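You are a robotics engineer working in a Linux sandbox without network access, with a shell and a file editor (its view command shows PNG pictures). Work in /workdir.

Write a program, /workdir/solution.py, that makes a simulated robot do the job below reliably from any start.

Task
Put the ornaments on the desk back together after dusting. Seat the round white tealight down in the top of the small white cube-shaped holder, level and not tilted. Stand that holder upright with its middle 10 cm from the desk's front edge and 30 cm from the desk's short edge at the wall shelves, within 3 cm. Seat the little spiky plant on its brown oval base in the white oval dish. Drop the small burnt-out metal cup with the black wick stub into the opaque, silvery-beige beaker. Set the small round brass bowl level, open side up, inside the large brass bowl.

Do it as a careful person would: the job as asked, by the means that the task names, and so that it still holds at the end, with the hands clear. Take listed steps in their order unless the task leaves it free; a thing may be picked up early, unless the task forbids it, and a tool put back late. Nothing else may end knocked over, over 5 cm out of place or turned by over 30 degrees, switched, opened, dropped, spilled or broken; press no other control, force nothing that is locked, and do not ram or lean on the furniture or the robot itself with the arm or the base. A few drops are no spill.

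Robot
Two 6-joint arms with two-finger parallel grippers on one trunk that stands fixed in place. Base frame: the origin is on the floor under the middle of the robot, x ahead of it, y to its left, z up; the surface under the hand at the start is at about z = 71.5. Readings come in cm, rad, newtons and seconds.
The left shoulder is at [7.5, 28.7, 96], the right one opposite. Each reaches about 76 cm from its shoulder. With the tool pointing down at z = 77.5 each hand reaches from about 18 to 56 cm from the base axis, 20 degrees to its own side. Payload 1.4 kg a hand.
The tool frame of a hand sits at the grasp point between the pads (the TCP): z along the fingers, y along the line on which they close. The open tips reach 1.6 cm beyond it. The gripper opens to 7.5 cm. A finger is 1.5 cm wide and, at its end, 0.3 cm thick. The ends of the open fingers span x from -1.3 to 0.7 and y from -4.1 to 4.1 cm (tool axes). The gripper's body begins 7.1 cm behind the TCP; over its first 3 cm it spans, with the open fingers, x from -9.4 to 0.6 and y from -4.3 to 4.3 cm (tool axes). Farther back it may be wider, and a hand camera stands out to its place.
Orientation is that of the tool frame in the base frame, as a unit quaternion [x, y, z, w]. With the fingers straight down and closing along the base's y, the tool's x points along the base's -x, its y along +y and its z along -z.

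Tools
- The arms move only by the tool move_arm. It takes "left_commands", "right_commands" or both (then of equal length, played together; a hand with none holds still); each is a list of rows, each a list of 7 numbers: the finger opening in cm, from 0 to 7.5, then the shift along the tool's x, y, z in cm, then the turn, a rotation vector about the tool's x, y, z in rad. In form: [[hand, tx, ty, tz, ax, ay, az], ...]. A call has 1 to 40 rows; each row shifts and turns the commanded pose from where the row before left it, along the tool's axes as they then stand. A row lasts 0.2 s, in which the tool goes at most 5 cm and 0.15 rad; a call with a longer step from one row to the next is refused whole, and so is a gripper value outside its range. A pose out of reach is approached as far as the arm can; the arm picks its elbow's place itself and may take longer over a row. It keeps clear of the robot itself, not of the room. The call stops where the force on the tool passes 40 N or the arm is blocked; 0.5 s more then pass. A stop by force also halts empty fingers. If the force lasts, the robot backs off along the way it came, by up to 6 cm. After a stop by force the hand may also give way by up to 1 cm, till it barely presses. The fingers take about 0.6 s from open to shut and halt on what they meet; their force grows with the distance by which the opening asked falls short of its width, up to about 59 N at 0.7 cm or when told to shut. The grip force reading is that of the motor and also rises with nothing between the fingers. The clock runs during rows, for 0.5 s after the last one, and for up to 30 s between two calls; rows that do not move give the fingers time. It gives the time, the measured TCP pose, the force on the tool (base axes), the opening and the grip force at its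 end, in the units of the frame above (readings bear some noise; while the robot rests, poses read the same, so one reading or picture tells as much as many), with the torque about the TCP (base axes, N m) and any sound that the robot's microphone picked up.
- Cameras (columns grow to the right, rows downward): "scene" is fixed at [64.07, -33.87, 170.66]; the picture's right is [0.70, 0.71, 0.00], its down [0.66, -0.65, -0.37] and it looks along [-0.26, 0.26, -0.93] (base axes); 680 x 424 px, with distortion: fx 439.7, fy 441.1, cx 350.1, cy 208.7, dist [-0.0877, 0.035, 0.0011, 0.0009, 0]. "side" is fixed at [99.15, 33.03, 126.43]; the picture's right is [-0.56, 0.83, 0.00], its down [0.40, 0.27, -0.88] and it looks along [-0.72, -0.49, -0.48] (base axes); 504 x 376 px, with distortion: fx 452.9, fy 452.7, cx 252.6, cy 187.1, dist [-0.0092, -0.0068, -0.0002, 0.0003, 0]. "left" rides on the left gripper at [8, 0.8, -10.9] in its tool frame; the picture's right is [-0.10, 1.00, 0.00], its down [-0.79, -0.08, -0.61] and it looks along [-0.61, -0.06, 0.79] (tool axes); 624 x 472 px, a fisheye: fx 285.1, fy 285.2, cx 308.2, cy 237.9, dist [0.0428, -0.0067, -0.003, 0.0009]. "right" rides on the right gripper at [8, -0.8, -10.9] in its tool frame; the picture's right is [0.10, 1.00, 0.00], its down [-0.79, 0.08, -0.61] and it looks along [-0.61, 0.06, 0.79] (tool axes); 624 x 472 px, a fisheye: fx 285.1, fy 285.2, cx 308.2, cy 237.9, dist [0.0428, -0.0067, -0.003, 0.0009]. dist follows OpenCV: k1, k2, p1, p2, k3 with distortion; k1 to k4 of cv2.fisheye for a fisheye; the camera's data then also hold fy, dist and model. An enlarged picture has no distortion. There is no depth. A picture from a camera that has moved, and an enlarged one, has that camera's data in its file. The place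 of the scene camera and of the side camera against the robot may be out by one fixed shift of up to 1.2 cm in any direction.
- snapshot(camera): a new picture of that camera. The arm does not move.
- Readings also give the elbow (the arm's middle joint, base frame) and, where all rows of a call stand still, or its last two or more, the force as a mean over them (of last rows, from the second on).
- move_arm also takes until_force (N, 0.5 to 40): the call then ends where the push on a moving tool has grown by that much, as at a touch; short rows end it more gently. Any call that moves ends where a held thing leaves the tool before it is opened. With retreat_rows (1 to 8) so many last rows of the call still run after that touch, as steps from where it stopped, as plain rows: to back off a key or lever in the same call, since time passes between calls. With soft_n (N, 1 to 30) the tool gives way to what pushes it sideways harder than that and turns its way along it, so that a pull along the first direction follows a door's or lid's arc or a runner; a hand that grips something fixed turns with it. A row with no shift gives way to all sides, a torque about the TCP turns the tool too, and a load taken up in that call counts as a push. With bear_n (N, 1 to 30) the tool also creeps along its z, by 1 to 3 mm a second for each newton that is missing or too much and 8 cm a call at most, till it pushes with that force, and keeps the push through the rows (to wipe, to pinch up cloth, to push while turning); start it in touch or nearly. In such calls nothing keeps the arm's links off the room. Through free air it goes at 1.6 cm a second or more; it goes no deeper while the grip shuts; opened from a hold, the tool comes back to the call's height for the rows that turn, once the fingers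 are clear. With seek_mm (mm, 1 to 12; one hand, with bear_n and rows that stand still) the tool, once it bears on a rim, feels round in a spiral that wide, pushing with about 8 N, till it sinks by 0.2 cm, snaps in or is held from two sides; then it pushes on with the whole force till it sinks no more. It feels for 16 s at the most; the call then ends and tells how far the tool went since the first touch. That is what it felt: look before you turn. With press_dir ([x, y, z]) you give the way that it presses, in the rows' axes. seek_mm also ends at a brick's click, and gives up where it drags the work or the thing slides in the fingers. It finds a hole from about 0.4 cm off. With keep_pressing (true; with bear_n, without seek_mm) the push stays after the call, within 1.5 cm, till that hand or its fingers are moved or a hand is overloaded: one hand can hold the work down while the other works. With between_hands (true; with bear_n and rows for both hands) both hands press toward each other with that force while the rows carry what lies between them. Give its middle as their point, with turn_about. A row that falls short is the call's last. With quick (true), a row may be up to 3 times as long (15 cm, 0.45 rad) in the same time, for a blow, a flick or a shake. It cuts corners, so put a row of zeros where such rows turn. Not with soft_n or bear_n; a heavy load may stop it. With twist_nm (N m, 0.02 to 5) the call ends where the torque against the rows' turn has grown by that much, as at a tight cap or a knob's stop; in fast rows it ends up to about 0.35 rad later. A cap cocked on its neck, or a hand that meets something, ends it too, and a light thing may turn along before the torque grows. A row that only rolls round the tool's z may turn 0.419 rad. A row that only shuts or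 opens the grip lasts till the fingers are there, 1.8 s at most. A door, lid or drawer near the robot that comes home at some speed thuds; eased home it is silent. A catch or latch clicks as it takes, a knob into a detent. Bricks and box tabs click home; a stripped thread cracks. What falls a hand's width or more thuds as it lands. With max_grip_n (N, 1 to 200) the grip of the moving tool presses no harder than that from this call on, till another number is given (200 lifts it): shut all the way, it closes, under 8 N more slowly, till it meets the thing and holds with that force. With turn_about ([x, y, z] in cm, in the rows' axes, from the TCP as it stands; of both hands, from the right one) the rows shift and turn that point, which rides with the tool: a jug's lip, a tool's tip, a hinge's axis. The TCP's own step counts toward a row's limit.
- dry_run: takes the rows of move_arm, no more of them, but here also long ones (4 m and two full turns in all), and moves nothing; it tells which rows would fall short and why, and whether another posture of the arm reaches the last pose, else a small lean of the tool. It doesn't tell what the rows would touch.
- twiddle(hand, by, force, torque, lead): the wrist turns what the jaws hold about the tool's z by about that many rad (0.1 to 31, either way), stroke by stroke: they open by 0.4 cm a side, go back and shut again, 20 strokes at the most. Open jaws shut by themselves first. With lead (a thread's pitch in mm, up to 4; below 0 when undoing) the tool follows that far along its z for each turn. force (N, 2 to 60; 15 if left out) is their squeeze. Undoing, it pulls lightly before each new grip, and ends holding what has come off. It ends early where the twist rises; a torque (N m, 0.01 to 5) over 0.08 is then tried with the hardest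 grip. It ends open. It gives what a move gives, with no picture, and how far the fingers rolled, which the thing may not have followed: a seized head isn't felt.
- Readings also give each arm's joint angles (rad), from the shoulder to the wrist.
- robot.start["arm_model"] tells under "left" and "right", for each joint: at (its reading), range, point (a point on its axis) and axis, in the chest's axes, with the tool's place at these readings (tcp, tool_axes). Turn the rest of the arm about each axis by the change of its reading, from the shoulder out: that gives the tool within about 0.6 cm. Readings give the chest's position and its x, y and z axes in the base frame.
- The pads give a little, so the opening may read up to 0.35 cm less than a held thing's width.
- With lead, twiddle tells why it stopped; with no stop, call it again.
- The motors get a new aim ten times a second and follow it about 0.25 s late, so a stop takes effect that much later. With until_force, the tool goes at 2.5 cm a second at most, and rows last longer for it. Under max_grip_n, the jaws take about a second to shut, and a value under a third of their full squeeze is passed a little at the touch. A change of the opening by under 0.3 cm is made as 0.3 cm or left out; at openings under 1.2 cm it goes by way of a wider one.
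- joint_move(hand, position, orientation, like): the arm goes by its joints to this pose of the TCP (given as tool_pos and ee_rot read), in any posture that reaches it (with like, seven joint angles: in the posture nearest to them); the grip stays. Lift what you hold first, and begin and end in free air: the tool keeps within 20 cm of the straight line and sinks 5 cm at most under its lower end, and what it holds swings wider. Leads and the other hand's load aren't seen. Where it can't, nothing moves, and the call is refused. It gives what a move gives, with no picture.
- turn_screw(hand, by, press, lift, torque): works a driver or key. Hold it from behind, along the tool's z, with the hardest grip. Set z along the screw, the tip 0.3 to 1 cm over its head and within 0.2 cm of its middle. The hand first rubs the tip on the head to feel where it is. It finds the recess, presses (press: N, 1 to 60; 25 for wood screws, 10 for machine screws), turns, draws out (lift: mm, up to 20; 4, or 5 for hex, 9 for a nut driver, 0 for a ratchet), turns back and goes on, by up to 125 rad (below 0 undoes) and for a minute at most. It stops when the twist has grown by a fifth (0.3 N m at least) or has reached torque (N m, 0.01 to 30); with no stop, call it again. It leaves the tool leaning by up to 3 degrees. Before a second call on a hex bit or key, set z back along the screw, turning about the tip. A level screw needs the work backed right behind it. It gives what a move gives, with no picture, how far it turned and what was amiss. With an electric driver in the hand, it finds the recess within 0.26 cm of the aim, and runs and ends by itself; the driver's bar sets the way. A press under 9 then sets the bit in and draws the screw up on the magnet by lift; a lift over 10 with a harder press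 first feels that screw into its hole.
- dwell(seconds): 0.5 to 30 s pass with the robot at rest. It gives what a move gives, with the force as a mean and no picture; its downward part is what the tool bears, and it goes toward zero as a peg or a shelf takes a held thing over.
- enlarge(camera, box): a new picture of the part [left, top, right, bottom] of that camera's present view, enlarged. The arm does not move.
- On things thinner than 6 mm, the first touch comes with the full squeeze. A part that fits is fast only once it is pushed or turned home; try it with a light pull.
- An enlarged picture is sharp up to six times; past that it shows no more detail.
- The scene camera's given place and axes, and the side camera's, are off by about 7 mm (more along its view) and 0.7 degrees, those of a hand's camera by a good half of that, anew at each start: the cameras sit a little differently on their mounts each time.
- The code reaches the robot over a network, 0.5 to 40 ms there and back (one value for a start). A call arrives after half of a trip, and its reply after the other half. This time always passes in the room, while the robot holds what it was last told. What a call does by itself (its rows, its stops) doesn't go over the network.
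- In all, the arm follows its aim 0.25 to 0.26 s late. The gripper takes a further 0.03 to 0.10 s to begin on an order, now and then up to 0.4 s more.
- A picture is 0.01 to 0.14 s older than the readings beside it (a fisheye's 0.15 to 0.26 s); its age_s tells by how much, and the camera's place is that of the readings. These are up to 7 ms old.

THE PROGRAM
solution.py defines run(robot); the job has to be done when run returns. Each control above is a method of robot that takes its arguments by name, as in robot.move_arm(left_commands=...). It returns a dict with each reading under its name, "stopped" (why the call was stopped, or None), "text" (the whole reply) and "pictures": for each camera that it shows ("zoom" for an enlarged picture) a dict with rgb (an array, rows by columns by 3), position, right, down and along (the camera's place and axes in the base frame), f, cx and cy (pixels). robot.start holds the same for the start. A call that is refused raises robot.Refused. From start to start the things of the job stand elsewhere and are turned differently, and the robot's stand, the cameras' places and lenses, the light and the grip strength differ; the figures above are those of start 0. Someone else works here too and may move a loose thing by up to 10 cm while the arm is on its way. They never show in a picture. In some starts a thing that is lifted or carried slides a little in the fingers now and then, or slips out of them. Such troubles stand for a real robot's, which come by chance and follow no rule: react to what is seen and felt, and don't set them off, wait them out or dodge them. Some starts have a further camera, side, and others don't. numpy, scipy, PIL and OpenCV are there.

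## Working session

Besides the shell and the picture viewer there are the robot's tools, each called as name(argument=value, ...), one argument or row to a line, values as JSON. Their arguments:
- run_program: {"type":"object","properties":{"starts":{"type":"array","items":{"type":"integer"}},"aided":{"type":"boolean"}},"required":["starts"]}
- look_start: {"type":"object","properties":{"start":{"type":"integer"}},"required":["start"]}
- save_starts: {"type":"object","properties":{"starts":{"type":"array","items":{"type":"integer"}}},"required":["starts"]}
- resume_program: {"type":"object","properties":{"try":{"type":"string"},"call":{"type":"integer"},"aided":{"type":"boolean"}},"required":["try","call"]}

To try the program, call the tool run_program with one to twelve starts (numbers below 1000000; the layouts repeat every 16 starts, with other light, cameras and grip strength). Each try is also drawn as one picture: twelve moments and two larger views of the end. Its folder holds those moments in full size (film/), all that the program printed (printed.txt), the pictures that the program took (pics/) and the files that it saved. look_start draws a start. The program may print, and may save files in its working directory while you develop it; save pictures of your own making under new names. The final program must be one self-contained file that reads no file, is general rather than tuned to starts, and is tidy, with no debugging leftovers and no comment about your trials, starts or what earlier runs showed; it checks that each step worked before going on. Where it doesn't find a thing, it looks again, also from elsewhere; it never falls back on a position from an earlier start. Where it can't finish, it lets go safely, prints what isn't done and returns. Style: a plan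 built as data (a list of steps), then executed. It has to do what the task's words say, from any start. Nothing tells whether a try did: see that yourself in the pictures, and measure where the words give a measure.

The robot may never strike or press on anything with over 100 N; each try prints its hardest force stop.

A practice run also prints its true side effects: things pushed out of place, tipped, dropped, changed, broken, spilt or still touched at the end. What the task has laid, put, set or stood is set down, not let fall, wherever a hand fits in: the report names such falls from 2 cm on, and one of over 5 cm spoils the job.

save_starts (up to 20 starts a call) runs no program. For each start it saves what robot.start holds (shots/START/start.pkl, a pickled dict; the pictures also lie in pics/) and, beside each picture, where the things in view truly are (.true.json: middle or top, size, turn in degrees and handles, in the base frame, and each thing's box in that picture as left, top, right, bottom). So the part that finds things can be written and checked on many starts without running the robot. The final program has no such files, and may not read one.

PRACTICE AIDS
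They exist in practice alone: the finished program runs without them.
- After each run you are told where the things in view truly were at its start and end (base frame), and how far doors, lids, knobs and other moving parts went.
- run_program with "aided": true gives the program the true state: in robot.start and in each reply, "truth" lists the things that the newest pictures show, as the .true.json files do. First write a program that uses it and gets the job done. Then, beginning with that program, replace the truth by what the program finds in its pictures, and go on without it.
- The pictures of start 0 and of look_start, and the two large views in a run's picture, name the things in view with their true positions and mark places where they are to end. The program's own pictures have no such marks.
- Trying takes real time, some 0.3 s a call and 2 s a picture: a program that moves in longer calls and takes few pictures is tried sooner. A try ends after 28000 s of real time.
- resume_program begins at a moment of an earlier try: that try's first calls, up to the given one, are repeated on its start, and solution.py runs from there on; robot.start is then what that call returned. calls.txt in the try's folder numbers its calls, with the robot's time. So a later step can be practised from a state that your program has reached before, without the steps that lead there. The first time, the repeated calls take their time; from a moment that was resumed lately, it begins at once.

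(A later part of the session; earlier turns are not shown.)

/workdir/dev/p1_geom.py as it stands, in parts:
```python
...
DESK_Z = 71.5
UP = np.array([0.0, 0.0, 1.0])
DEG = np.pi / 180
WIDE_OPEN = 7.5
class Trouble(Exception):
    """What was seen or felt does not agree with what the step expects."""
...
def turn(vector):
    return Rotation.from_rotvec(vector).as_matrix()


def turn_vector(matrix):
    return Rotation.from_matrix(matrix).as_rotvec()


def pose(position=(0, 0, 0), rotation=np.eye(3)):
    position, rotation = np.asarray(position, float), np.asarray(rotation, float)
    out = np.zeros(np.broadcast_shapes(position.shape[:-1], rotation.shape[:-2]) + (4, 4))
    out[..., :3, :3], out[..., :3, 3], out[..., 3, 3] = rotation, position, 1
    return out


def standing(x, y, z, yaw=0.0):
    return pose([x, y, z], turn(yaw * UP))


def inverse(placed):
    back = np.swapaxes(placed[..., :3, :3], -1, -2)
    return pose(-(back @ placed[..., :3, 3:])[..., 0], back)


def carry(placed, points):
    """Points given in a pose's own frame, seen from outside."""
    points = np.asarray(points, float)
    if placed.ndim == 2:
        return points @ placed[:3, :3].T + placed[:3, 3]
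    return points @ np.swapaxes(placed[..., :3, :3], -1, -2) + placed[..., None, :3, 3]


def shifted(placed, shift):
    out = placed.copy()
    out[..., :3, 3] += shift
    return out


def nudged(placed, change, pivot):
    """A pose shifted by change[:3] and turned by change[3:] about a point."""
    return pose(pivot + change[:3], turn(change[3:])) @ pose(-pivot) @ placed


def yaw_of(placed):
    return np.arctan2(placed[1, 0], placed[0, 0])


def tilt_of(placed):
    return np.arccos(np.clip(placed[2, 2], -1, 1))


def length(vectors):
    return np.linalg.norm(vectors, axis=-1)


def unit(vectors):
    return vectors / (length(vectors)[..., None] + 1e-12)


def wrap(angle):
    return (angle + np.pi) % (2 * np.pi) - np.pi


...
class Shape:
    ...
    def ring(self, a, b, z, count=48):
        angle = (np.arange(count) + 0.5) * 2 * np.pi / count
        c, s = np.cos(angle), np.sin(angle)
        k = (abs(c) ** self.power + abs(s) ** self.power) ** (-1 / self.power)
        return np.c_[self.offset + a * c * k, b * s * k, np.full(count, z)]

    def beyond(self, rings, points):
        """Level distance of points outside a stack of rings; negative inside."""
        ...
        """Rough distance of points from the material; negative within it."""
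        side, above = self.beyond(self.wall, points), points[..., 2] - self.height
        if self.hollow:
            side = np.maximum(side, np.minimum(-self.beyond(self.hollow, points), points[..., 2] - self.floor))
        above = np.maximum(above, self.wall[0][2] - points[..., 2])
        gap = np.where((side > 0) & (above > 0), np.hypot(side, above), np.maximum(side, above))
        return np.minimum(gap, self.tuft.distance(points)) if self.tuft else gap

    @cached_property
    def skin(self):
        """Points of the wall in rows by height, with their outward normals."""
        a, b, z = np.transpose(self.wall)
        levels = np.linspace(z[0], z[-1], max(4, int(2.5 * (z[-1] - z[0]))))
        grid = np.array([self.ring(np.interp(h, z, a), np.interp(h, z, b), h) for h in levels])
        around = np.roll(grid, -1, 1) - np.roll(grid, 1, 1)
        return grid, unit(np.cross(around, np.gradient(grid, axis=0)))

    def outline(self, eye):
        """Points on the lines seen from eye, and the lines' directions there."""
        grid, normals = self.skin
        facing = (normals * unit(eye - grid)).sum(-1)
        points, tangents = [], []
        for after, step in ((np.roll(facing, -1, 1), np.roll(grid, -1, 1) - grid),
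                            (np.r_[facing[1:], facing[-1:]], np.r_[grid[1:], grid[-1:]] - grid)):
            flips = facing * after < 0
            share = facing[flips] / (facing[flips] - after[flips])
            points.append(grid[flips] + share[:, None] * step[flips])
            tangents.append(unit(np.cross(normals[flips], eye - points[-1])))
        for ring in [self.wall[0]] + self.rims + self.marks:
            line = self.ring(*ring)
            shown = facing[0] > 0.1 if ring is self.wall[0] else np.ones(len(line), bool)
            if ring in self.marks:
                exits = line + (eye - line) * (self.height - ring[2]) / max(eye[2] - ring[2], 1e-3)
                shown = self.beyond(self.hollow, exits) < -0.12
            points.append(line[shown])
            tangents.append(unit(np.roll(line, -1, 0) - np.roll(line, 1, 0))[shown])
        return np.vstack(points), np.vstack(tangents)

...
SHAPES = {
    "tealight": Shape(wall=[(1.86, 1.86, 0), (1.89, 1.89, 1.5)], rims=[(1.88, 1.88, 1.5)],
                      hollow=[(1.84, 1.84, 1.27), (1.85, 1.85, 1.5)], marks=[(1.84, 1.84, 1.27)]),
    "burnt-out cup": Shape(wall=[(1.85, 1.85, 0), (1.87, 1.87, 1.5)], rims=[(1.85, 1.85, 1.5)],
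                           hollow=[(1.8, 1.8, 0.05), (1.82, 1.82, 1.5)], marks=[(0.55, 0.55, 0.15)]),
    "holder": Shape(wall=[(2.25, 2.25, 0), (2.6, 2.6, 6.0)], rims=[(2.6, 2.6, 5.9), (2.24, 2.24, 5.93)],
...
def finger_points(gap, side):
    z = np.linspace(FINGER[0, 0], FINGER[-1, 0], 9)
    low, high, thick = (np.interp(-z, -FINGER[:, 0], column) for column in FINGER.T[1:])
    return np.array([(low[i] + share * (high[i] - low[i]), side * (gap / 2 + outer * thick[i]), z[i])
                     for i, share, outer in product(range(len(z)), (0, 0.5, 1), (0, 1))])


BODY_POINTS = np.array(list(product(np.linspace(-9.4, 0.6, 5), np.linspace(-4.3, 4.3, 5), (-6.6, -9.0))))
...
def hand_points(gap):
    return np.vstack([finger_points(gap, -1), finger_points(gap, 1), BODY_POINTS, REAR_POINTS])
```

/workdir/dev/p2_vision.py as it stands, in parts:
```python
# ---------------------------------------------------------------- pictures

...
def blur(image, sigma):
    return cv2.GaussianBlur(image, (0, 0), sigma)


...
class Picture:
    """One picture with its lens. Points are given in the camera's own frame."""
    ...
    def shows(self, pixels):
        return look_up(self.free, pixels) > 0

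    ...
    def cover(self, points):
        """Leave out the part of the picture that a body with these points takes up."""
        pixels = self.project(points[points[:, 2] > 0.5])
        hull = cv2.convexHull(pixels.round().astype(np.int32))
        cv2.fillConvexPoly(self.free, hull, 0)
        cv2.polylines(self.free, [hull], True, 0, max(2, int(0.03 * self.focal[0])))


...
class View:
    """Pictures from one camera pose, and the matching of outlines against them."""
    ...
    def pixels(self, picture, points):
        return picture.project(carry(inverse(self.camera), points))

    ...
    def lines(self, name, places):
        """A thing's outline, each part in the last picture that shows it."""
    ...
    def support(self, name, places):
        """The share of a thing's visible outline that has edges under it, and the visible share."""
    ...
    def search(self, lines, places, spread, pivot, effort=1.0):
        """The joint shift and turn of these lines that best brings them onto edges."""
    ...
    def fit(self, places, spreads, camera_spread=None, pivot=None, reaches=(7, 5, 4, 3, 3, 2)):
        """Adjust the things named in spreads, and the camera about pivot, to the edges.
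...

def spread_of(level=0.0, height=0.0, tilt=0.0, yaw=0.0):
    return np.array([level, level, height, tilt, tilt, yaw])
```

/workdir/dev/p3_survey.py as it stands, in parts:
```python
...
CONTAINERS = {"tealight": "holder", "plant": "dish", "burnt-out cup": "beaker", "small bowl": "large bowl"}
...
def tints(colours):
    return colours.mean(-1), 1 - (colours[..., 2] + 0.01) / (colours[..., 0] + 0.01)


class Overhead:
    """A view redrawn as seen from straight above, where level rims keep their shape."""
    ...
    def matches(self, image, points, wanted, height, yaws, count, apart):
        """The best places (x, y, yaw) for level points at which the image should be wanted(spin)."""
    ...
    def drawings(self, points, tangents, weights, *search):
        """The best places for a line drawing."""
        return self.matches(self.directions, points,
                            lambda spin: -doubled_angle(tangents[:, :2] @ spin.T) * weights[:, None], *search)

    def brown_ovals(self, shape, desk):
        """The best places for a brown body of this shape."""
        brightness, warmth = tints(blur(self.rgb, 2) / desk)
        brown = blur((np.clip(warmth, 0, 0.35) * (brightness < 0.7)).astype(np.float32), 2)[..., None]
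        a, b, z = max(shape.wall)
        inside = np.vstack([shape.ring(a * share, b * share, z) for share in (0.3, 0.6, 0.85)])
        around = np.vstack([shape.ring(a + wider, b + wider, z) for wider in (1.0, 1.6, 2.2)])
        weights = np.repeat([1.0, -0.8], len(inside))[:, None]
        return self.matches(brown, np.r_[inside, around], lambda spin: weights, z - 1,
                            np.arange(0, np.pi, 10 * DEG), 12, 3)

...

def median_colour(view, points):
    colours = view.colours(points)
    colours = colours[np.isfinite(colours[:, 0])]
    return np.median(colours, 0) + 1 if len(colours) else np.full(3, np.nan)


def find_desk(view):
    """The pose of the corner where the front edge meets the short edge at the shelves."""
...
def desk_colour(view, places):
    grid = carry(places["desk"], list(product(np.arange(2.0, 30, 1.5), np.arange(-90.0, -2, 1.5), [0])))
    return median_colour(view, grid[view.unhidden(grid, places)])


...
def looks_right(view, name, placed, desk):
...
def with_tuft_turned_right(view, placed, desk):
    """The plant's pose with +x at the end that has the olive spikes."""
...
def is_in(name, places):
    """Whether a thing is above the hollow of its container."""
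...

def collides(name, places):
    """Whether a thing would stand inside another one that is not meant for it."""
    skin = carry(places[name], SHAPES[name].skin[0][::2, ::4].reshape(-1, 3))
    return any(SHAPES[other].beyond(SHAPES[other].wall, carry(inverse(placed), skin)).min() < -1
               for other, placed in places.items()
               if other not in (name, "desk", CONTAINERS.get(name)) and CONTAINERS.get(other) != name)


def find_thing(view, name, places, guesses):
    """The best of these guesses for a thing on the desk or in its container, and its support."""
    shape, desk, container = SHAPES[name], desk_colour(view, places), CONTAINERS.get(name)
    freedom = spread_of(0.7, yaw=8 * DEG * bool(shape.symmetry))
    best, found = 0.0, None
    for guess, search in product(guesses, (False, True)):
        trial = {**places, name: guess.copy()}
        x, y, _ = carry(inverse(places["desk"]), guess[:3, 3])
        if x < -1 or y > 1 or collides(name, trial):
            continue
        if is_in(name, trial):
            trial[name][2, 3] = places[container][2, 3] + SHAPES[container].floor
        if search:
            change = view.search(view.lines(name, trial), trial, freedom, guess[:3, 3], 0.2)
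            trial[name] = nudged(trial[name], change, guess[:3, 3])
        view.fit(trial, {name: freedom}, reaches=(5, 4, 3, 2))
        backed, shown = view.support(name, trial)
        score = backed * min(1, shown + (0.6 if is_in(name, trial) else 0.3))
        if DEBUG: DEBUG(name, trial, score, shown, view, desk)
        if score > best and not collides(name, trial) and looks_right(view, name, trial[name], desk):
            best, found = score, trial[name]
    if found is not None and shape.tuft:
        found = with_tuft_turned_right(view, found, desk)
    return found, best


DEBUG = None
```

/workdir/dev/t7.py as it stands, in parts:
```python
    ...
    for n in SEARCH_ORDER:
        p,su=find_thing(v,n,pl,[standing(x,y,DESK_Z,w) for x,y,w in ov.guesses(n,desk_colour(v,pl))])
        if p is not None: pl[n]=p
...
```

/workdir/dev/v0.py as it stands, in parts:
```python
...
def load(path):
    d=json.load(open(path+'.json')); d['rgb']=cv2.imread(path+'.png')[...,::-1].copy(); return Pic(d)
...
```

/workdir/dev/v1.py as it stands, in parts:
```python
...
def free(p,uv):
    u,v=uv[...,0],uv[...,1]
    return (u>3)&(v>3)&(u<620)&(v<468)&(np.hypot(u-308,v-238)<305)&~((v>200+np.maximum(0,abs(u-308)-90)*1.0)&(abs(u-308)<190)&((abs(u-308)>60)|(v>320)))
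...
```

```bash
cd /workdir; python - <<'EOF'
p=open('dev/p3_survey.py').read()
a=p.index('    def brown_ovals'); b=p.index('def median_colour')
p=p[:a]+'''    def patches(self, image, shape, ring, margin, *search):
        """The best places for a patch of high values with low ones around it."""
        a, b, z = ring
        inside = np.vstack([shape.ring(a * share, b * share, z) for share in (0.3, 0.6, 0.85)])
        around = np.vstack([shape.ring(a + margin * share, b + margin * share, z) for share in (0.5, 0.75, 1.0)])
        weights = np.repeat([1.0, -0.8], len(inside))[:, None]
        return self.matches(image.astype(np.float32)[..., None], np.r_[inside, around], lambda spin: weights, z, *search)

    def guesses(self, name, desk):
        """Poses on the desk at which a thing may stand."""
        shape = SHAPES[name]
        brightness, warmth = tints(blur(self.rgb, 1) / desk)
        yaws = np.arange(0, shape.symmetry + 1e-6, 0.4 / shape.wall[-1][0] if shape.rims else 10 * DEG)
        if shape.brown:
            brown = blur(np.clip(warmth, 0, 0.35) * (brightness < 0.7), 2)
            found = self.patches(brown, shape, max(shape.wall), 2.2, yaws, 12, 3)
        else:
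            rims = np.vstack([shape.ring(*ring, 96) for ring in shape.rims])
            found = self.drawings(rims, unit(np.roll(rims, -1, 0) - np.roll(rims, 1, 0)), np.ones(len(rims)),
                                  shape.rims[0][2], yaws, 20 if shape.radius < 6 else 6, 1.5)
        if name == "burnt-out cup":
            found += self.patches(1 - brightness, shape, shape.marks[0], 0.6, yaws, 6, 1.5)
        return [standing(x, y, DESK_Z, yaw) for x, y, yaw in found]


'''+p[b:]
open('dev/p3_survey.py','w').write(p)
p=open('dev/t7.py').read()
p=p.replace("[standing(x,y,DESK_Z,w) for x,y,w in ov.guesses(n,desk_colour(v,pl))]","[g for g in ov.guesses(n,desk_colour(v,pl)) if not is_in(n,{**pl,n:g})]")
open('dev/t7.py','w').write(p)
EOF
python dev/t7.py | cut -c1-400 | sed -E 's/ \([-0-9.,]+\)//g'
```

```text
1 [-0.8 -1.5] large 0.62/0.43 small 0.81/0.34 dish 0.72/0.35 beake 0.78/0.40 holde 0.88/0.39 plant 0.70/0.25 burnt 0.89/0.23 teali 0.84/0.70 6.2
2 [ 0.  -1.4] large 0.60/0.44 small 0.81/0.56 dish 0.71/0.45 beake 0.87/0.41 holde 0.98/0.43 plant 0.74/0.22 burnt 0.80/0.00 teali 0.93/0.43 6.0
3 [-1.1 -0.3] large 0.84/0.45 small 0.93/0.56 dish 0.70/0.45 beake 0.84/0.38 holde 0.83/0.38 plant 0.71/0.23 burnt 0.83/0.15 teali 0.86/0.45 5.8
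4 [1.  1.3] large 0.58/0.52 small 0.87/0.56 dish 0.75/0.45 beake 0.76/0.00 holde 0.98/0.26 plant 0.68/0.26 burnt 0.91/0.00 teali 0.98/0.75 6.0
5 [0.2 1.9] large 0.75/0.35 small 0.88/0.42 dish 0.64/0.43 beake 0.87/0.42 holde 0.89/0.36 plant 0.71/0.29 burnt 0.83/0.00 teali 0.92/0.35 5.8
6 [1.9 0. ] large 0.87/0.52 small 0.89/0.65 dish 0.61/0.45 beake 0.85/0.44 holde 0.83/0.38 plant 0.80/0.22 burnt 0.91/0.17 teali 0.85/0.39 5.6
7 [ 0.1 -1. ] large 0.95/0.43 small 0.94/0.67 dish 0.68/0.46 beake 0.86/0.40 holde 0.87/0.32 plant 0.81/0.27 burnt 0.77/0.23 teali 0.75/0.67 5.7
tealight (array([37.96, -8.43, 71.5 ]), np.float64(4.835338778655019e-13)) [56.2 16.5 71.5] -1.2042771838760873 (np.True_, np.float64(0.7742787145345825), 1.0, (np.float32(0.97679615), np.float32(0.0055931807)), np.True_, array([55.19, 15.52, 71.5 ]))
8 [-1.2 -1.3] large 0.82/0.47 small 0.91/0.55 dish 0.71/0.36 beake 0.80/0.39 holde 0.85/0.38 plant 0.76/0.23 burnt 0.92/0.00 teali!!! 0.77/0.90 5.9
9 [0.3 0. ] large 0.74/0.46 small 0.87/0.67 dish 0.76/0.45 beake 0.85/0.43 holde 0.86/0.34 plant 0.71/0.21 burnt 0.82/0.28 teali 0.80/0.68 5.7
10 [-0.1  1. ] large 0.85/0.41 small 0.86/0.59 dish 0.69/0.40 beake 0.84/0.39 holde 0.92/0.29 plant 0.69/0.35 burnt 0.81/0.09 teali 0.90/0.47 6.1
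11 [-2.7 -0.3] large 0.66/0.55 small 0.76/0.57 dish 0.70/0.47 beake 0.83/0.40 holde 0.89/0.37 plant 0.75/0.20 burnt 0.85/0.00 teali 0.98/0.43 5.6
12 [ 2.  -1.3] large 0.61/0.54 small 0.78/0.55 dish 0.69/0.47 beake 0.81/0.42 holde 0.70/0.46 plant 0.82/0.26 burnt 0.74/0.14 teali 0.91/0.48 5.6
```

```bash
cd /workdir; ls runs/005_start1/pics | head -8; cat runs/005_start1/pics/$(ls runs/005_start1/pics | grep json | tail -1) | head -c 700; echo; head -c 900 runs/005_start1/calls.txt; python - <<'EOF'
p=open('dev/p3_survey.py').read()
a=p.index('def collides'); 
p=p[:a]+'''def collides(name, places):
    """Whether a thing would stand inside another one that is not meant for it."""
    skin = carry(places[name], np.r_[SHAPES[name].points, [UP * SHAPES[name].height / 2]])
    return any(SHAPES[other].beyond(SHAPES[other].wall, carry(inverse(placed), skin)).min() < -1
               for other, placed in places.items()
               if other not in (name, "desk", CONTAINERS.get(name)) and CONTAINERS.get(other) != name)


def upright_freedom(name, level):
    return spread_of(level, yaw=level * 11 * DEG * bool(SHAPES[name].symmetry))


def find_thing(view, name, places, guesses):
    """The best of these guesses for a thing on the desk or in its container, and its support."""
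    desk, container = desk_colour(view, places), CONTAINERS.get(name)
    best, found = 0.0, None
    for guess in guesses:
        trial = {**places, name: guess.copy()}
        x, y, _ = carry(inverse(places["desk"]), guess[:3, 3])
        if x < -1 or y > 1 or collides(name, trial):
            continue
        nested = is_in(name, trial)
        if nested:
            trial[name][2, 3] = places[container][2, 3] + SHAPES[container].floor
        trial[name], backed, shown = view.refined(name, trial, upright_freedom(name, 0.7))
        score = backed * min(1, shown + (0.6 if nested else 0.3))
        if DEBUG: DEBUG(name, trial, score, shown, view, desk)  # DEV
        if score > best and not collides(name, trial) and looks_right(view, name, trial[name], desk):
            best, found = score, trial[name]
    if found is not None and SHAPES[name].tuft:
        found = with_tuft_turned_right(view, found, desk)
    return found, best


DEBUG = None  # DEV
'''
open('dev/p3_survey.py','w').write(p)
p=open('dev/p1_geom.py').read()
p=p.replace('''    def outline(self, eye):
        """Points on the lines''','''    @cached_property
    def points(self):
        """A few points of the outside, enough to keep it clear of other things."""
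        rings = [self.ring(*ring, 16) for ring in self.wall]
        return np.vstack(rings + [self.tuft.points] if self.tuft else rings)

    def outline(self, eye):
        """Points on the lines''')
open('dev/p1_geom.py','w').write(p)
p=open('dev/p2_vision.py').read()
p=p.replace('''

def spread_of(''','''
    def refined(self, name, places, freedom, effort=0.2):
        """A thing's pose fitted from where it is or from a search around there; also its support."""
        pivot, results = places[name][:3, 3], []
        change = self.search(self.lines(name, places), places, freedom, pivot, effort)
        for start, handicap in ((places[name], 0.0), (nudged(places[name], change, pivot), 0.04)):
            trial = {**places, name: start}
            self.fit(trial, {name: freedom}, reaches=(5, 4, 3, 2))
            backed, shown = self.support(name, trial)
            results.append((backed - handicap, (trial[name], backed, shown)))
        return max(results, key=lambda result: result[0])[1]


def spread_of(''')
open('dev/p2_vision.py','w').write(p)
EOF
python dev/t7.py | cut -c1-400 | sed -E 's/ \([-0-9.,]+\)//g'
```

```text
000_left.json
000_left.png
000_right.json
000_right.png
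000_scene.json
000_scene.png
000_side.json
000_side.png
{"position": [44.28, -16.79, 96.38], "right": [-0.4346, 0.8996, -0.0434], "down": [0.3956, 0.234, 0.8881], "along": [0.8091, 0.3687, -0.4576], "f": 285.1, "cx": 308.2, "cy": 237.9, "fy": 285.2, "dist": [0.0428, -0.0067, -0.003, 0.0009], "model": "fisheye", "age_s": 0.179}
1 2.7 s move_arm
2 5.9 s move_arm
3 5.9 s snapshot
4 6.0 s enlarge
5 6.0 s enlarge
6 6.0 s enlarge
7 6.1 s enlarge
8 6.1 s enlarge
9 6.2 s enlarge
10 6.2 s enlarge
11 6.3 s enlarge
12 6.3 s enlarge
13 11.1 s move_arm
14 11.1 s snapshot
15 13.2 s move_arm
16 13.3 s snapshot
17 15.2 s move_arm
18 15.3 s snapshot
19 16.8 s move_arm
20 16.8 s snapshot
21 20.2 s move_arm
22 22.7 s move_arm
23 22.8 s snapshot
24 24.3 s move_arm
25 24.3 s snapshot
26 25.7 s move_arm
27 25.7 s snapshot
1 [-0.8 -1.5] large 0.62/0.43 small 0.81/0.00 dish 0.72/0.35 beake 0.78/0.40 holde 0.88/0.40 plant 0.70/0.25 burnt 0.89/0.00 teali 0.84/0.37 6.4
2 [ 0.  -1.4] large 0.60/0.44 small 0.78/0.56 dish 0.71/0.45 beake 0.87/0.41 holde 0.98/0.43 plant 0.73/0.14 burnt 0.80/0.00 teali 0.93/0.43 6.2
3 [-1.1 -0.3] large 0.84/0.45 small 0.93/0.56 dish 0.70/0.44 beake 0.84/0.38 holde 0.96/0.35 plant 0.71/0.22 burnt 0.83/0.00 teali 0.83/0.45 5.7
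4 [1.  1.3] large 0.58/0.51 small 0.87/0.56 dish 0.74/0.43 beake 0.76/0.00 holde 0.98/0.25 plant 0.68/0.26 burnt 0.91/0.00 teali 0.98/0.43 5.8
5 [0.2 1.9] large 0.75/0.35 small 0.88/0.42 dish 0.63/0.42 beake 0.87/0.40 holde 0.89/0.37 plant 0.70/0.29 burnt 0.83/0.00 teali 0.92/0.35 6.0
6 [1.9 0. ] large 0.87/0.52 small 0.89/0.65 dish 0.61/0.45 beake 0.85/0.44 holde 0.83/0.37 plant 0.80/0.22 burnt 0.91/0.00 teali 0.84/0.37 6.3
7 [ 0.1 -1. ] large 0.95/0.43 small 0.94/0.67 dish 0.68/0.37 beake 0.86/0.40 holde 0.87/0.32 plant 0.81/0.27 burnt 0.77/0.00 teali 0.74/0.43 6.1
8 [-1.2 -1.3] large 0.82/0.47 small 0.91/0.00 dish 0.71/0.00 beake 0.80/0.39 holde 0.85/0.37 plant 0.76/0.23 burnt 0.92/0.00 teali 0.77/0.55 6.4
9 [0.3 0. ] large 0.74/0.46 small 0.86/0.67 dish 0.75/0.45 beake 0.85/0.43 holde 0.85/0.32 plant 0.71/0.21 burnt 0.82/0.00 teali 0.80/0.48 6.4
10 [-0.1  1. ] large 0.85/0.41 small 0.86/0.59 dish 0.69/0.39 beake 0.84/0.37 holde 0.92/0.29 plant 0.69/0.35 burnt 0.81/0.00 teali 0.90/0.47 6.8
11 [-2.7 -0.3] large 0.66/0.55 small 0.76/0.57 dish 0.70/0.47 beake 0.83/0.40 holde 0.89/0.37 plant 0.75/0.21 burnt 0.85/0.00 teali 0.98/0.42 6.1
12 [ 2.  -1.3] large 0.61/0.54 small 0.78/0.55 dish 0.69/0.47 beake 0.81/0.42 holde 0.70/0.45 plant 0.82/0.26 burnt 0.74/0.00 teali 0.91/0.47 5.9
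```

```bash
cd /workdir; cat > dev/p4_arm.py <<'EOF'
# ---------------------------------------------------------------- reach and room

SIDES = {"left": 1, "right": -1}
SHOULDER = np.array([6.0, 30.0, 96.0])            # of the left arm, on its first axis
WRIST = np.array([-4.3, 0.0, -16.7])              # where the last two axes cross, in the tool frame
UPPER_ARM, FOREARM, WRIST_LINK = 26.4, 25.2, 7.38
CLUTTER = ((30.5, 7.5), (40.0, 13.0), (50.0, 25.0))   # behind this depth, other things stand this high


def leaning(tilt=0.0, lean=0.0):
    """Fingers down, tilted ahead within the plane of the pads and leant to the left."""
    return turn([lean, 0, 0]) @ turn([0, -tilt, 0]) @ np.diag([-1.0, 1.0, -1.0])


def from_shoulder(side, tools):
    return tools[..., :3, 3] + tools[..., :3, :3] @ WRIST - SHOULDER * [1, SIDES[side], 1]


def reach_margin(side, tools):
    """How far the joints stay from their limits at these tool poses; negative out of reach."""
    wrist, along = from_shoulder(side, tools), tools[..., :3, 2]
    out = unit(wrist * [1, 1, 0])
    pitch = np.arctan2((along * out).sum(-1), -along[..., 2])
    ahead = length(wrist[..., :2]) - 2.0 - WRIST_LINK * np.sin(pitch)
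    height = wrist[..., 2] + WRIST_LINK * np.cos(pitch)
    span = np.hypot(ahead, height)
    bend = np.arccos(np.clip((span ** 2 - UPPER_ARM ** 2 - FOREARM ** 2) / (2 * UPPER_ARM * FOREARM), -1, 1))
    shoulder = np.arctan2(ahead, height) - np.arctan2(FOREARM * np.sin(bend), UPPER_ARM + FOREARM * np.cos(bend))
    wrist_pitch = np.pi - pitch - shoulder - bend - 0.24
    lean_axis = out * np.cos(pitch)[..., None] + UP * np.sin(pitch)[..., None]
    roll = np.arccos(np.clip(-(tools[..., :3, 0] * lean_axis).sum(-1), -1, 1))
    return np.min([(UPPER_ARM + FOREARM - 1 - span) / 15, 2.7 - bend, 1.536 - abs(wrist_pitch), 2.06 - roll], 0)


def heading(side, tool):
    """The tool's yaw, counted from the arm's plane so that it turns the way the wrist can."""
    x, y, _ = from_shoulder(side, tool)
    plane = np.arctan2(y, x)
    return plane + wrap(np.arctan2(-tool[0, 1], tool[1, 1]) - plane)


def difference(a, b):
    return length(b[:3, 3] - a[:3, 3]), length(turn_vector(a[:3, :3].T @ b[:3, :3]))


def between(side, start, goal, step):
    """Tool poses along a straight line, at most step cm apart."""
    first, last = heading(side, start), heading(side, goal)
    bare = turn(-first * UP) @ start[:3, :3]
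    rest = turn_vector(turn(-last * UP) @ goal[:3, :3] @ bare.T)
    count = int(max(difference(start, goal)[0] / step, (abs(last - first) + length(rest)) / min(0.12, 0.06 * step))) + 1
    share = np.arange(1, count + 1)[:, None] / count
    return pose(start[:3, 3] + share * (goal[:3, 3] - start[:3, 3]),
                turn((first + share * (last - first)) * UP) @ turn(share * rest) @ bare)


def way_out(tools):
    """The upward direction within the plane of the pads."""
    closing = tools[..., :3, 1]
    return unit(UP - closing * closing[..., 2:])


def clearance(points, places, factors=None):
    """The least distance of each set of points from the desk, what is on it, and the trunk.

    The distance from a thing named in factors counts that many times.
    """
    factors = factors or {}
    gaps = np.minimum(np.maximum(points[..., 0] - 13, abs(points[..., 1]) - 36),
                      (points[..., 2] - DESK_Z) * factors.get("desk", 1))
    depth = carry(inverse(places["desk"]), points)[..., 0] if "desk" in places else np.zeros(gaps.shape)
    for name, placed in places.items():
        if name != "desk":
            shape, own = SHAPES[name], carry(inverse(placed), points)
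            near = length(own[..., :2]) < shape.radius + 8
            gaps[near] = np.minimum(gaps[near], shape.distance(own[near]) * factors.get(name, 1))
            depth[length(own[..., :2]) < shape.radius] = 0
    for begins, height in CLUTTER:
        gaps = np.minimum(gaps, np.maximum(begins - depth, points[..., 2] - DESK_Z - height) + 0.5)
    return gaps.min(-1)


# ---------------------------------------------------------------- an arm

class Arm:
    """One arm with its hand and camera. Its readings are corrected by what the camera sees."""

    def __init__(self, robot, side):
        self.robot, self.side = robot, side
        self.read(robot.start)
        self.opening = self.gap
        self.offset, self.twist = np.zeros(3), np.eye(3)      # from the readings to the map
        self.checked_at = None                                # the reading at the last correction
        self.mount = inverse(self.reading) @ Picture(robot.start["pictures"][side]).stated_pose
        self.stated_mount, self.seen_mounts = self.mount, []
        self.load = {}                                        # what it carries, in the tool frame

    def read(self, reply):
        rotation = Rotation.from_quat(reply[self.side + "_ee_rot"]).as_matrix()
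        self.reading = pose(reply[self.side + "_tool_pos"], rotation)
        self.gap = reply[self.side + "_finger_gap"]

    @property
    def tool(self):
        return pose(self.reading[:3, 3] + self.offset, self.twist @ self.reading[:3, :3])

    @property
    def park_pose(self):
        sign = SIDES[self.side]
        return standing(18, 52 * sign, 102, 60 * DEG * sign) @ pose(rotation=leaning())

    def correct(self, tool):
        self.offset = tool[:3, 3] - self.reading[:3, 3]
        self.twist = tool[:3, :3] @ self.reading[:3, :3].T
        self.checked_at = self.reading

    def doubt(self):
        """How far the hand may be from where it is believed to be."""
        if self.checked_at is None:
            shift, angle = 1.5, 3 * DEG
        else:
            distance, turned = difference(self.checked_at, self.reading)
            way = min(1.0, distance / 30 + turned)
            shift, angle = 0.2 + 0.6 * way, (0.6 + 2.4 * way) * DEG
        return spread_of(shift, min(shift, 1.0), angle, angle)

    def outside(self, places):
        return {name: placed for name, placed in places.items() if name not in self.load}

    def points(self):
        """Points of the hand and its load, in the tool frame."""
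        loads = [carry(placed, SHAPES[name].points) for name, placed in self.load.items()]
        return np.vstack([hand_points(self.gap)] + loads)

    def send(self, rows, **options):
        """Play rows of six numbers; tells why the arm stopped early, if it did."""
        for first in range(0, len(rows), 40):
            commands = [[float(self.opening), *map(float, row)] for row in rows[first:first + 40]]
            reply = self.robot.move_arm(**{self.side + "_commands": commands}, **options)
            self.read(reply)
            if reply["stopped"]:
                return reply["stopped"]
        return None

    def grip(self, opening, **options):
        self.opening = opening
        self.send(np.zeros((1, 6)), **options)

    def follow(self, corners, step, **options):
        """Go through tool poses on straight lines, pausing at each."""
        rows, here = [], self.tool
        for corner in corners:
            for there in between(self.side, here, corner, step):
                change = inverse(here) @ there
                rows.append(np.r_[change[:3, 3], turn_vector(change[:3, :3])])
                here = there
            rows.append(np.zeros(6))
        return self.send(rows, **options)

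    def move(self, goal, tolerance=0.3, step=1.0, **options):
        """Go to a pose nearby, adding to the command until the soft joints have followed."""
        for _ in range(6):
            stopped = self.follow([goal], step, **options)
            distance, angle = difference(self.tool, goal)
            if stopped or (distance < tolerance and angle < 1.5 * DEG):
                return stopped
        return None

    def route(self, goal, places):
        """The corners of the lowest way to a pose that keeps clear of everything."""
        start, points, others = self.tool, self.points(), self.outside(places)
        best, found = -np.inf, None
        for level in np.arange(min(start[2, 3], goal[2, 3]), 106, 1.5):
            up, over = (shifted(end, UP * max(0, level - end[2, 3])) for end in (start, goal))
            way = between(self.side, up, over, 2.0)
            room = clearance(carry(way, points), others).min() - (2.3 if self.load else 4.0)
            score = min(room, 0) + 20 * min(reach_margin(self.side, shifted(way, -self.offset)).min(), 0)
            if score > best:
                best, found = score, [up, over, goal]
        return found

    def travel(self, goal, places):
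        stopped = self.follow(self.route(goal, places), 1.8 if self.load else 3.5)
        if stopped:
            raise Trouble(f"the {self.side} arm stopped on its way ({stopped})")

    def park(self, places):
        if difference(self.reading, self.park_pose)[0] > 6:
            self.offset, self.twist = self.offset, np.eye(3)
            self.travel(shifted(self.park_pose, self.offset), places)

    def photograph(self, box=None):
        if box is None:
            return Picture(self.robot.snapshot(camera=self.side)["pictures"][self.side])
        return Picture(self.robot.enlarge(camera=self.side, box=box)["pictures"]["zoom"])

    def without_hand(self, picture):
        body = np.r_[BODY_POINTS * [1, 1.3, 1], [[0, -3, -16], [0, 3, -16]]]
        for points in (finger_points(self.gap, -1), finger_points(self.gap, 1), body):
            picture.cover(carry(inverse(self.mount), points))
        return picture

    def measure_mount(self, picture):
        """Find from the open fingers where the camera really sits on the hand."""
        freedom = spread_of(0.4, 0.5, 0.4 * DEG, 0.4 * DEG)
        fingers, backed, _ = View([picture], self.stated_mount).refined("fingers", {"fingers": np.eye(4)}, freedom, 1)
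        self.seen_mounts.append((backed, inverse(fingers) @ self.stated_mount))
        backed, mount = max(self.seen_mounts, key=lambda seen: seen[0])
        if backed > 0.6:
            self.mount = mount

    def view(self):
        picture = self.photograph()
        if self.gap > WIDE_OPEN - 0.1:
            self.measure_mount(picture)
        return View([self.without_hand(picture)], self.tool @ self.mount)

    def enlarge(self, view, point, half=105):
        whole = view.pictures[0]
        height, width = whole.free.shape
        column, row = np.clip(view.pixels(whole, point), half, [width - half, height - half]).astype(int).tolist()
        view.add(self.without_hand(self.photograph([column - half, row - half, column + half, row + half])))
EOF
cat > dev/p5_map.py <<'EOF'
# ---------------------------------------------------------------- the map

FOUND = 0.5                                       # support that a thing needs to count as found
GONE = 0.3                                        # support under which it is not where it was


class Map:
    """Where the desk and the things are, kept up to date from the cameras."""

    def __init__(self, robot):
        self.robot = robot
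        self.places = {}
        self.contents = {}                        # things seen in their containers, in the container's frame

    def put(self, name, placed):
        """Note a thing's place; what it holds goes with it."""
        self.places[name] = placed
        for content, inside in self.contents.items():
            if CONTAINERS[content] == name:
                self.places[content] = placed @ inside

    def fixed_view(self):
        """The whole picture of the first fixed camera that shows the desk, and enlargements of the work area."""
        for camera in ("scene", "side"):
            if camera not in self.robot.start["pictures"]:
                continue
            whole = Picture(self.robot.snapshot(camera=camera)["pictures"][camera])
            view = View([whole], whole.stated_pose)
            desk = self.places["desk"] if "desk" in self.places else find_desk(view)
            if desk is not None:
                break
        else:
            raise Trouble("the desk's corner is not seen")
        self.places["desk"] = desk
        area = view.pixels(whole, carry(desk, list(product(np.arange(-3, 42, 3), np.arange(-92, 4, 3), [0, 8]))))
        area, size = area[whole.shows(area)], np.array(whole.free.shape[::-1])
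        low, span, tile = area.min(0), np.ptp(area, axis=0), size * 0.35
        counts = np.ceil(span / (tile - 12)).astype(int)
        for index in product(*map(range, counts)):
            corner = np.clip(low + (np.array(index) + 0.5) * span / counts - tile / 2, 0, size - tile)
            if ((area > corner + 8) & (area < corner + tile - 8)).all(1).sum() > 5:
                box = np.r_[corner, corner + tile].astype(int).tolist()
                view.add(Picture(self.robot.enlarge(camera=camera, box=box)["pictures"]["zoom"]))
        return view

    def survey(self):
        """Find every thing anew with the fixed camera. Small things in containers do not show to it."""
        view = self.fixed_view()
        overhead, before = Overhead(view, 8), self.places
        self.places = {"desk": before["desk"]}
        desk = desk_colour(view, before)
        for name in SEARCH_ORDER:
            guesses = overhead.guesses(name, desk) + ([upright(before[name])] if name in before else [])
            if SHAPES[name].radius < 3:
                guesses = [guess for guess in guesses if not is_in(name, {**self.places, name: guess})]
            placed, score = find_thing(view, name, self.places, guesses)
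            note("survey", name, score, placed)  # DEV
            if score > (0.68 if name in self.contents else FOUND):
                self.places[name] = placed
                if not is_in(name, self.places):
                    self.contents.pop(name, None)
            elif name in self.contents and CONTAINERS[name] in self.places:
                self.places[name] = self.places[CONTAINERS[name]] @ self.contents[name]
        keep("survey", view, self.places)  # DEV

    def find_near(self, view, name, middle, reach=13):
        """Look for a thing around a point in a hand's view."""
        x, y = middle[:2]
        reach += SHAPES[name].radius
        others = {other: placed for other, placed in self.places.items()
                  if other != name and not (other in self.contents and CONTAINERS[other] == name)}
        overhead = Overhead(view, 8, (x - 2 * reach, x + 2 * reach, y - 2 * reach, y + 2 * reach))
        guesses = [guess for guess in overhead.guesses(name, desk_colour(view, others))
                   if length(guess[:2, 3] - middle[:2]) < reach]
        placed, score = find_thing(view, name, others, guesses)
        note("find_near", name, score, placed)  # DEV
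        if score > FOUND:
            self.put(name, placed)
        return score > FOUND

    def carry_along(self, arm, view):
        for name, held in arm.load.items():
            self.places[name] = view.camera @ inverse(arm.mount) @ held

    def watch_load(self, arm, view):
        """Measure how the carried thing sits in the fingers; tells its support."""
        self.carry_along(arm, view)
        name, *riders = arm.load
        freedom = spread_of(0.25, 0.25, 4 * DEG, 4 * DEG * bool(SHAPES[name].symmetry))
        placed, backed, shown = View(view.pictures[:1], view.camera).refined(name, self.places, freedom, 0.5)
        if backed > GONE and shown > 0.1:
            self.places[name] = placed
            if len(view.pictures) > 1:
                view.fit(self.places, {name: freedom / 2})
            arm.load[name] = arm.mount @ inverse(view.camera) @ self.places[name]
            for rider in riders:
                arm.load[rider] = arm.load[name] @ self.contents[rider]
        note("load", name, backed, shown, arm.load[name])  # DEV
        return backed

    def supports(self, view, names, places):
        """The support of each thing that is well in view, and the mean over all."""
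        seen = {name: view.support(name, places) for name in names}
        weights = [shown for _, shown in seen.values()]
        mean = np.dot([backed for backed, _ in seen.values()], weights) / max(sum(weights), 0.5)
        return {name: backed for name, (backed, shown) in seen.items() if shown > 0.3}, mean

    def locate_hand(self, arm, view):
        """Find the camera's pose from the things in view; tells the support of each."""
        names = [name for name in arm.outside(self.places) if name not in self.contents]
        slack = {name: upright_freedom(name, 0.15) for name in names}
        pivot, results = arm.tool[:3, 3], []
        for widths in ((), (1.0, 0.3), (2.0, 0.6, 0.2), (3.0, 1.0, 0.3)):
            trial = View(view.pictures[:1], view.camera)
            for width in widths:
                self.carry_along(arm, trial)
                lines = [line for name in names for line in trial.lines(name, self.places)]
                change = trial.search(lines, self.places, arm.doubt() * width, pivot, max(width, 0.3))
                trial.camera = nudged(trial.camera, -change, pivot)
            self.carry_along(arm, trial)
            places = dict(self.places)
            trial.fit(places, slack, arm.doubt(), pivot)
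            supports, mean = self.supports(trial, names, places)
            results.append((mean, trial.camera, supports))
            if widths and max(result[0] for result in results) > 0.55:
                break
        mean, view.camera, supports = max(results, key=lambda result: result[0])
        note("locate", [round(result[0], 2) for result in results], {name[:5]: round(value, 2) for name, value in supports.items()})  # DEV
        if mean < 0.35:
            raise Trouble(f"the {arm.side} hand's view does not match the map")
        self.carry_along(arm, view)
        return supports

    def look(self, arm, focus=None, enlarged=False):
        """Correct the hand's pose, its load's, and that of the thing in focus. Tells what was moved."""
        view = arm.view()
        supports = self.locate_hand(arm, view)
        moved = []
        for name, backed in supports.items():
            if name == focus:
                placed, backed, _ = view.refined(name, self.places, upright_freedom(name, 0.4))
                if backed > GONE:
                    self.put(name, placed)
            if backed < GONE and name != "desk":
                was = self.places[name]
                if self.find_near(view, name, was[:3, 3]):
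                    moved += [name] * bool(difference(was, self.places[name])[0] > 1.5)
                elif name == focus:
                    raise Trouble(f"the {name} is not where it was")
        if enlarged:
            arm.enlarge(view, carry(self.places[focus], UP * SHAPES[focus].height))
            places = dict(self.places)
            slack = {name: upright_freedom(name, 0.15) for name in supports}
            view.fit(places, slack, spread_of(0.2, 0.2, 0.5 * DEG, 0.5 * DEG), arm.tool[:3, 3])
            self.put(focus, places[focus])
        arm.correct(view.camera @ inverse(arm.mount))
        if arm.load:
            self.load_support = self.watch_load(arm, view)
        self.last_view = view
        keep("look", view, self.places, arm)  # DEV
        return moved
EOF
python - <<'EOF'
p=open('/workdir/dev/p1_geom.py').read()
p=p.replace('''def tilt_of(placed):''','''def upright(placed):
    return standing(*placed[:2, 3], DESK_Z, yaw_of(placed))


def tilt_of(placed):''')
open('/workdir/dev/p1_geom.py','w').write(p)
EOF
```

```text
(no output)
```

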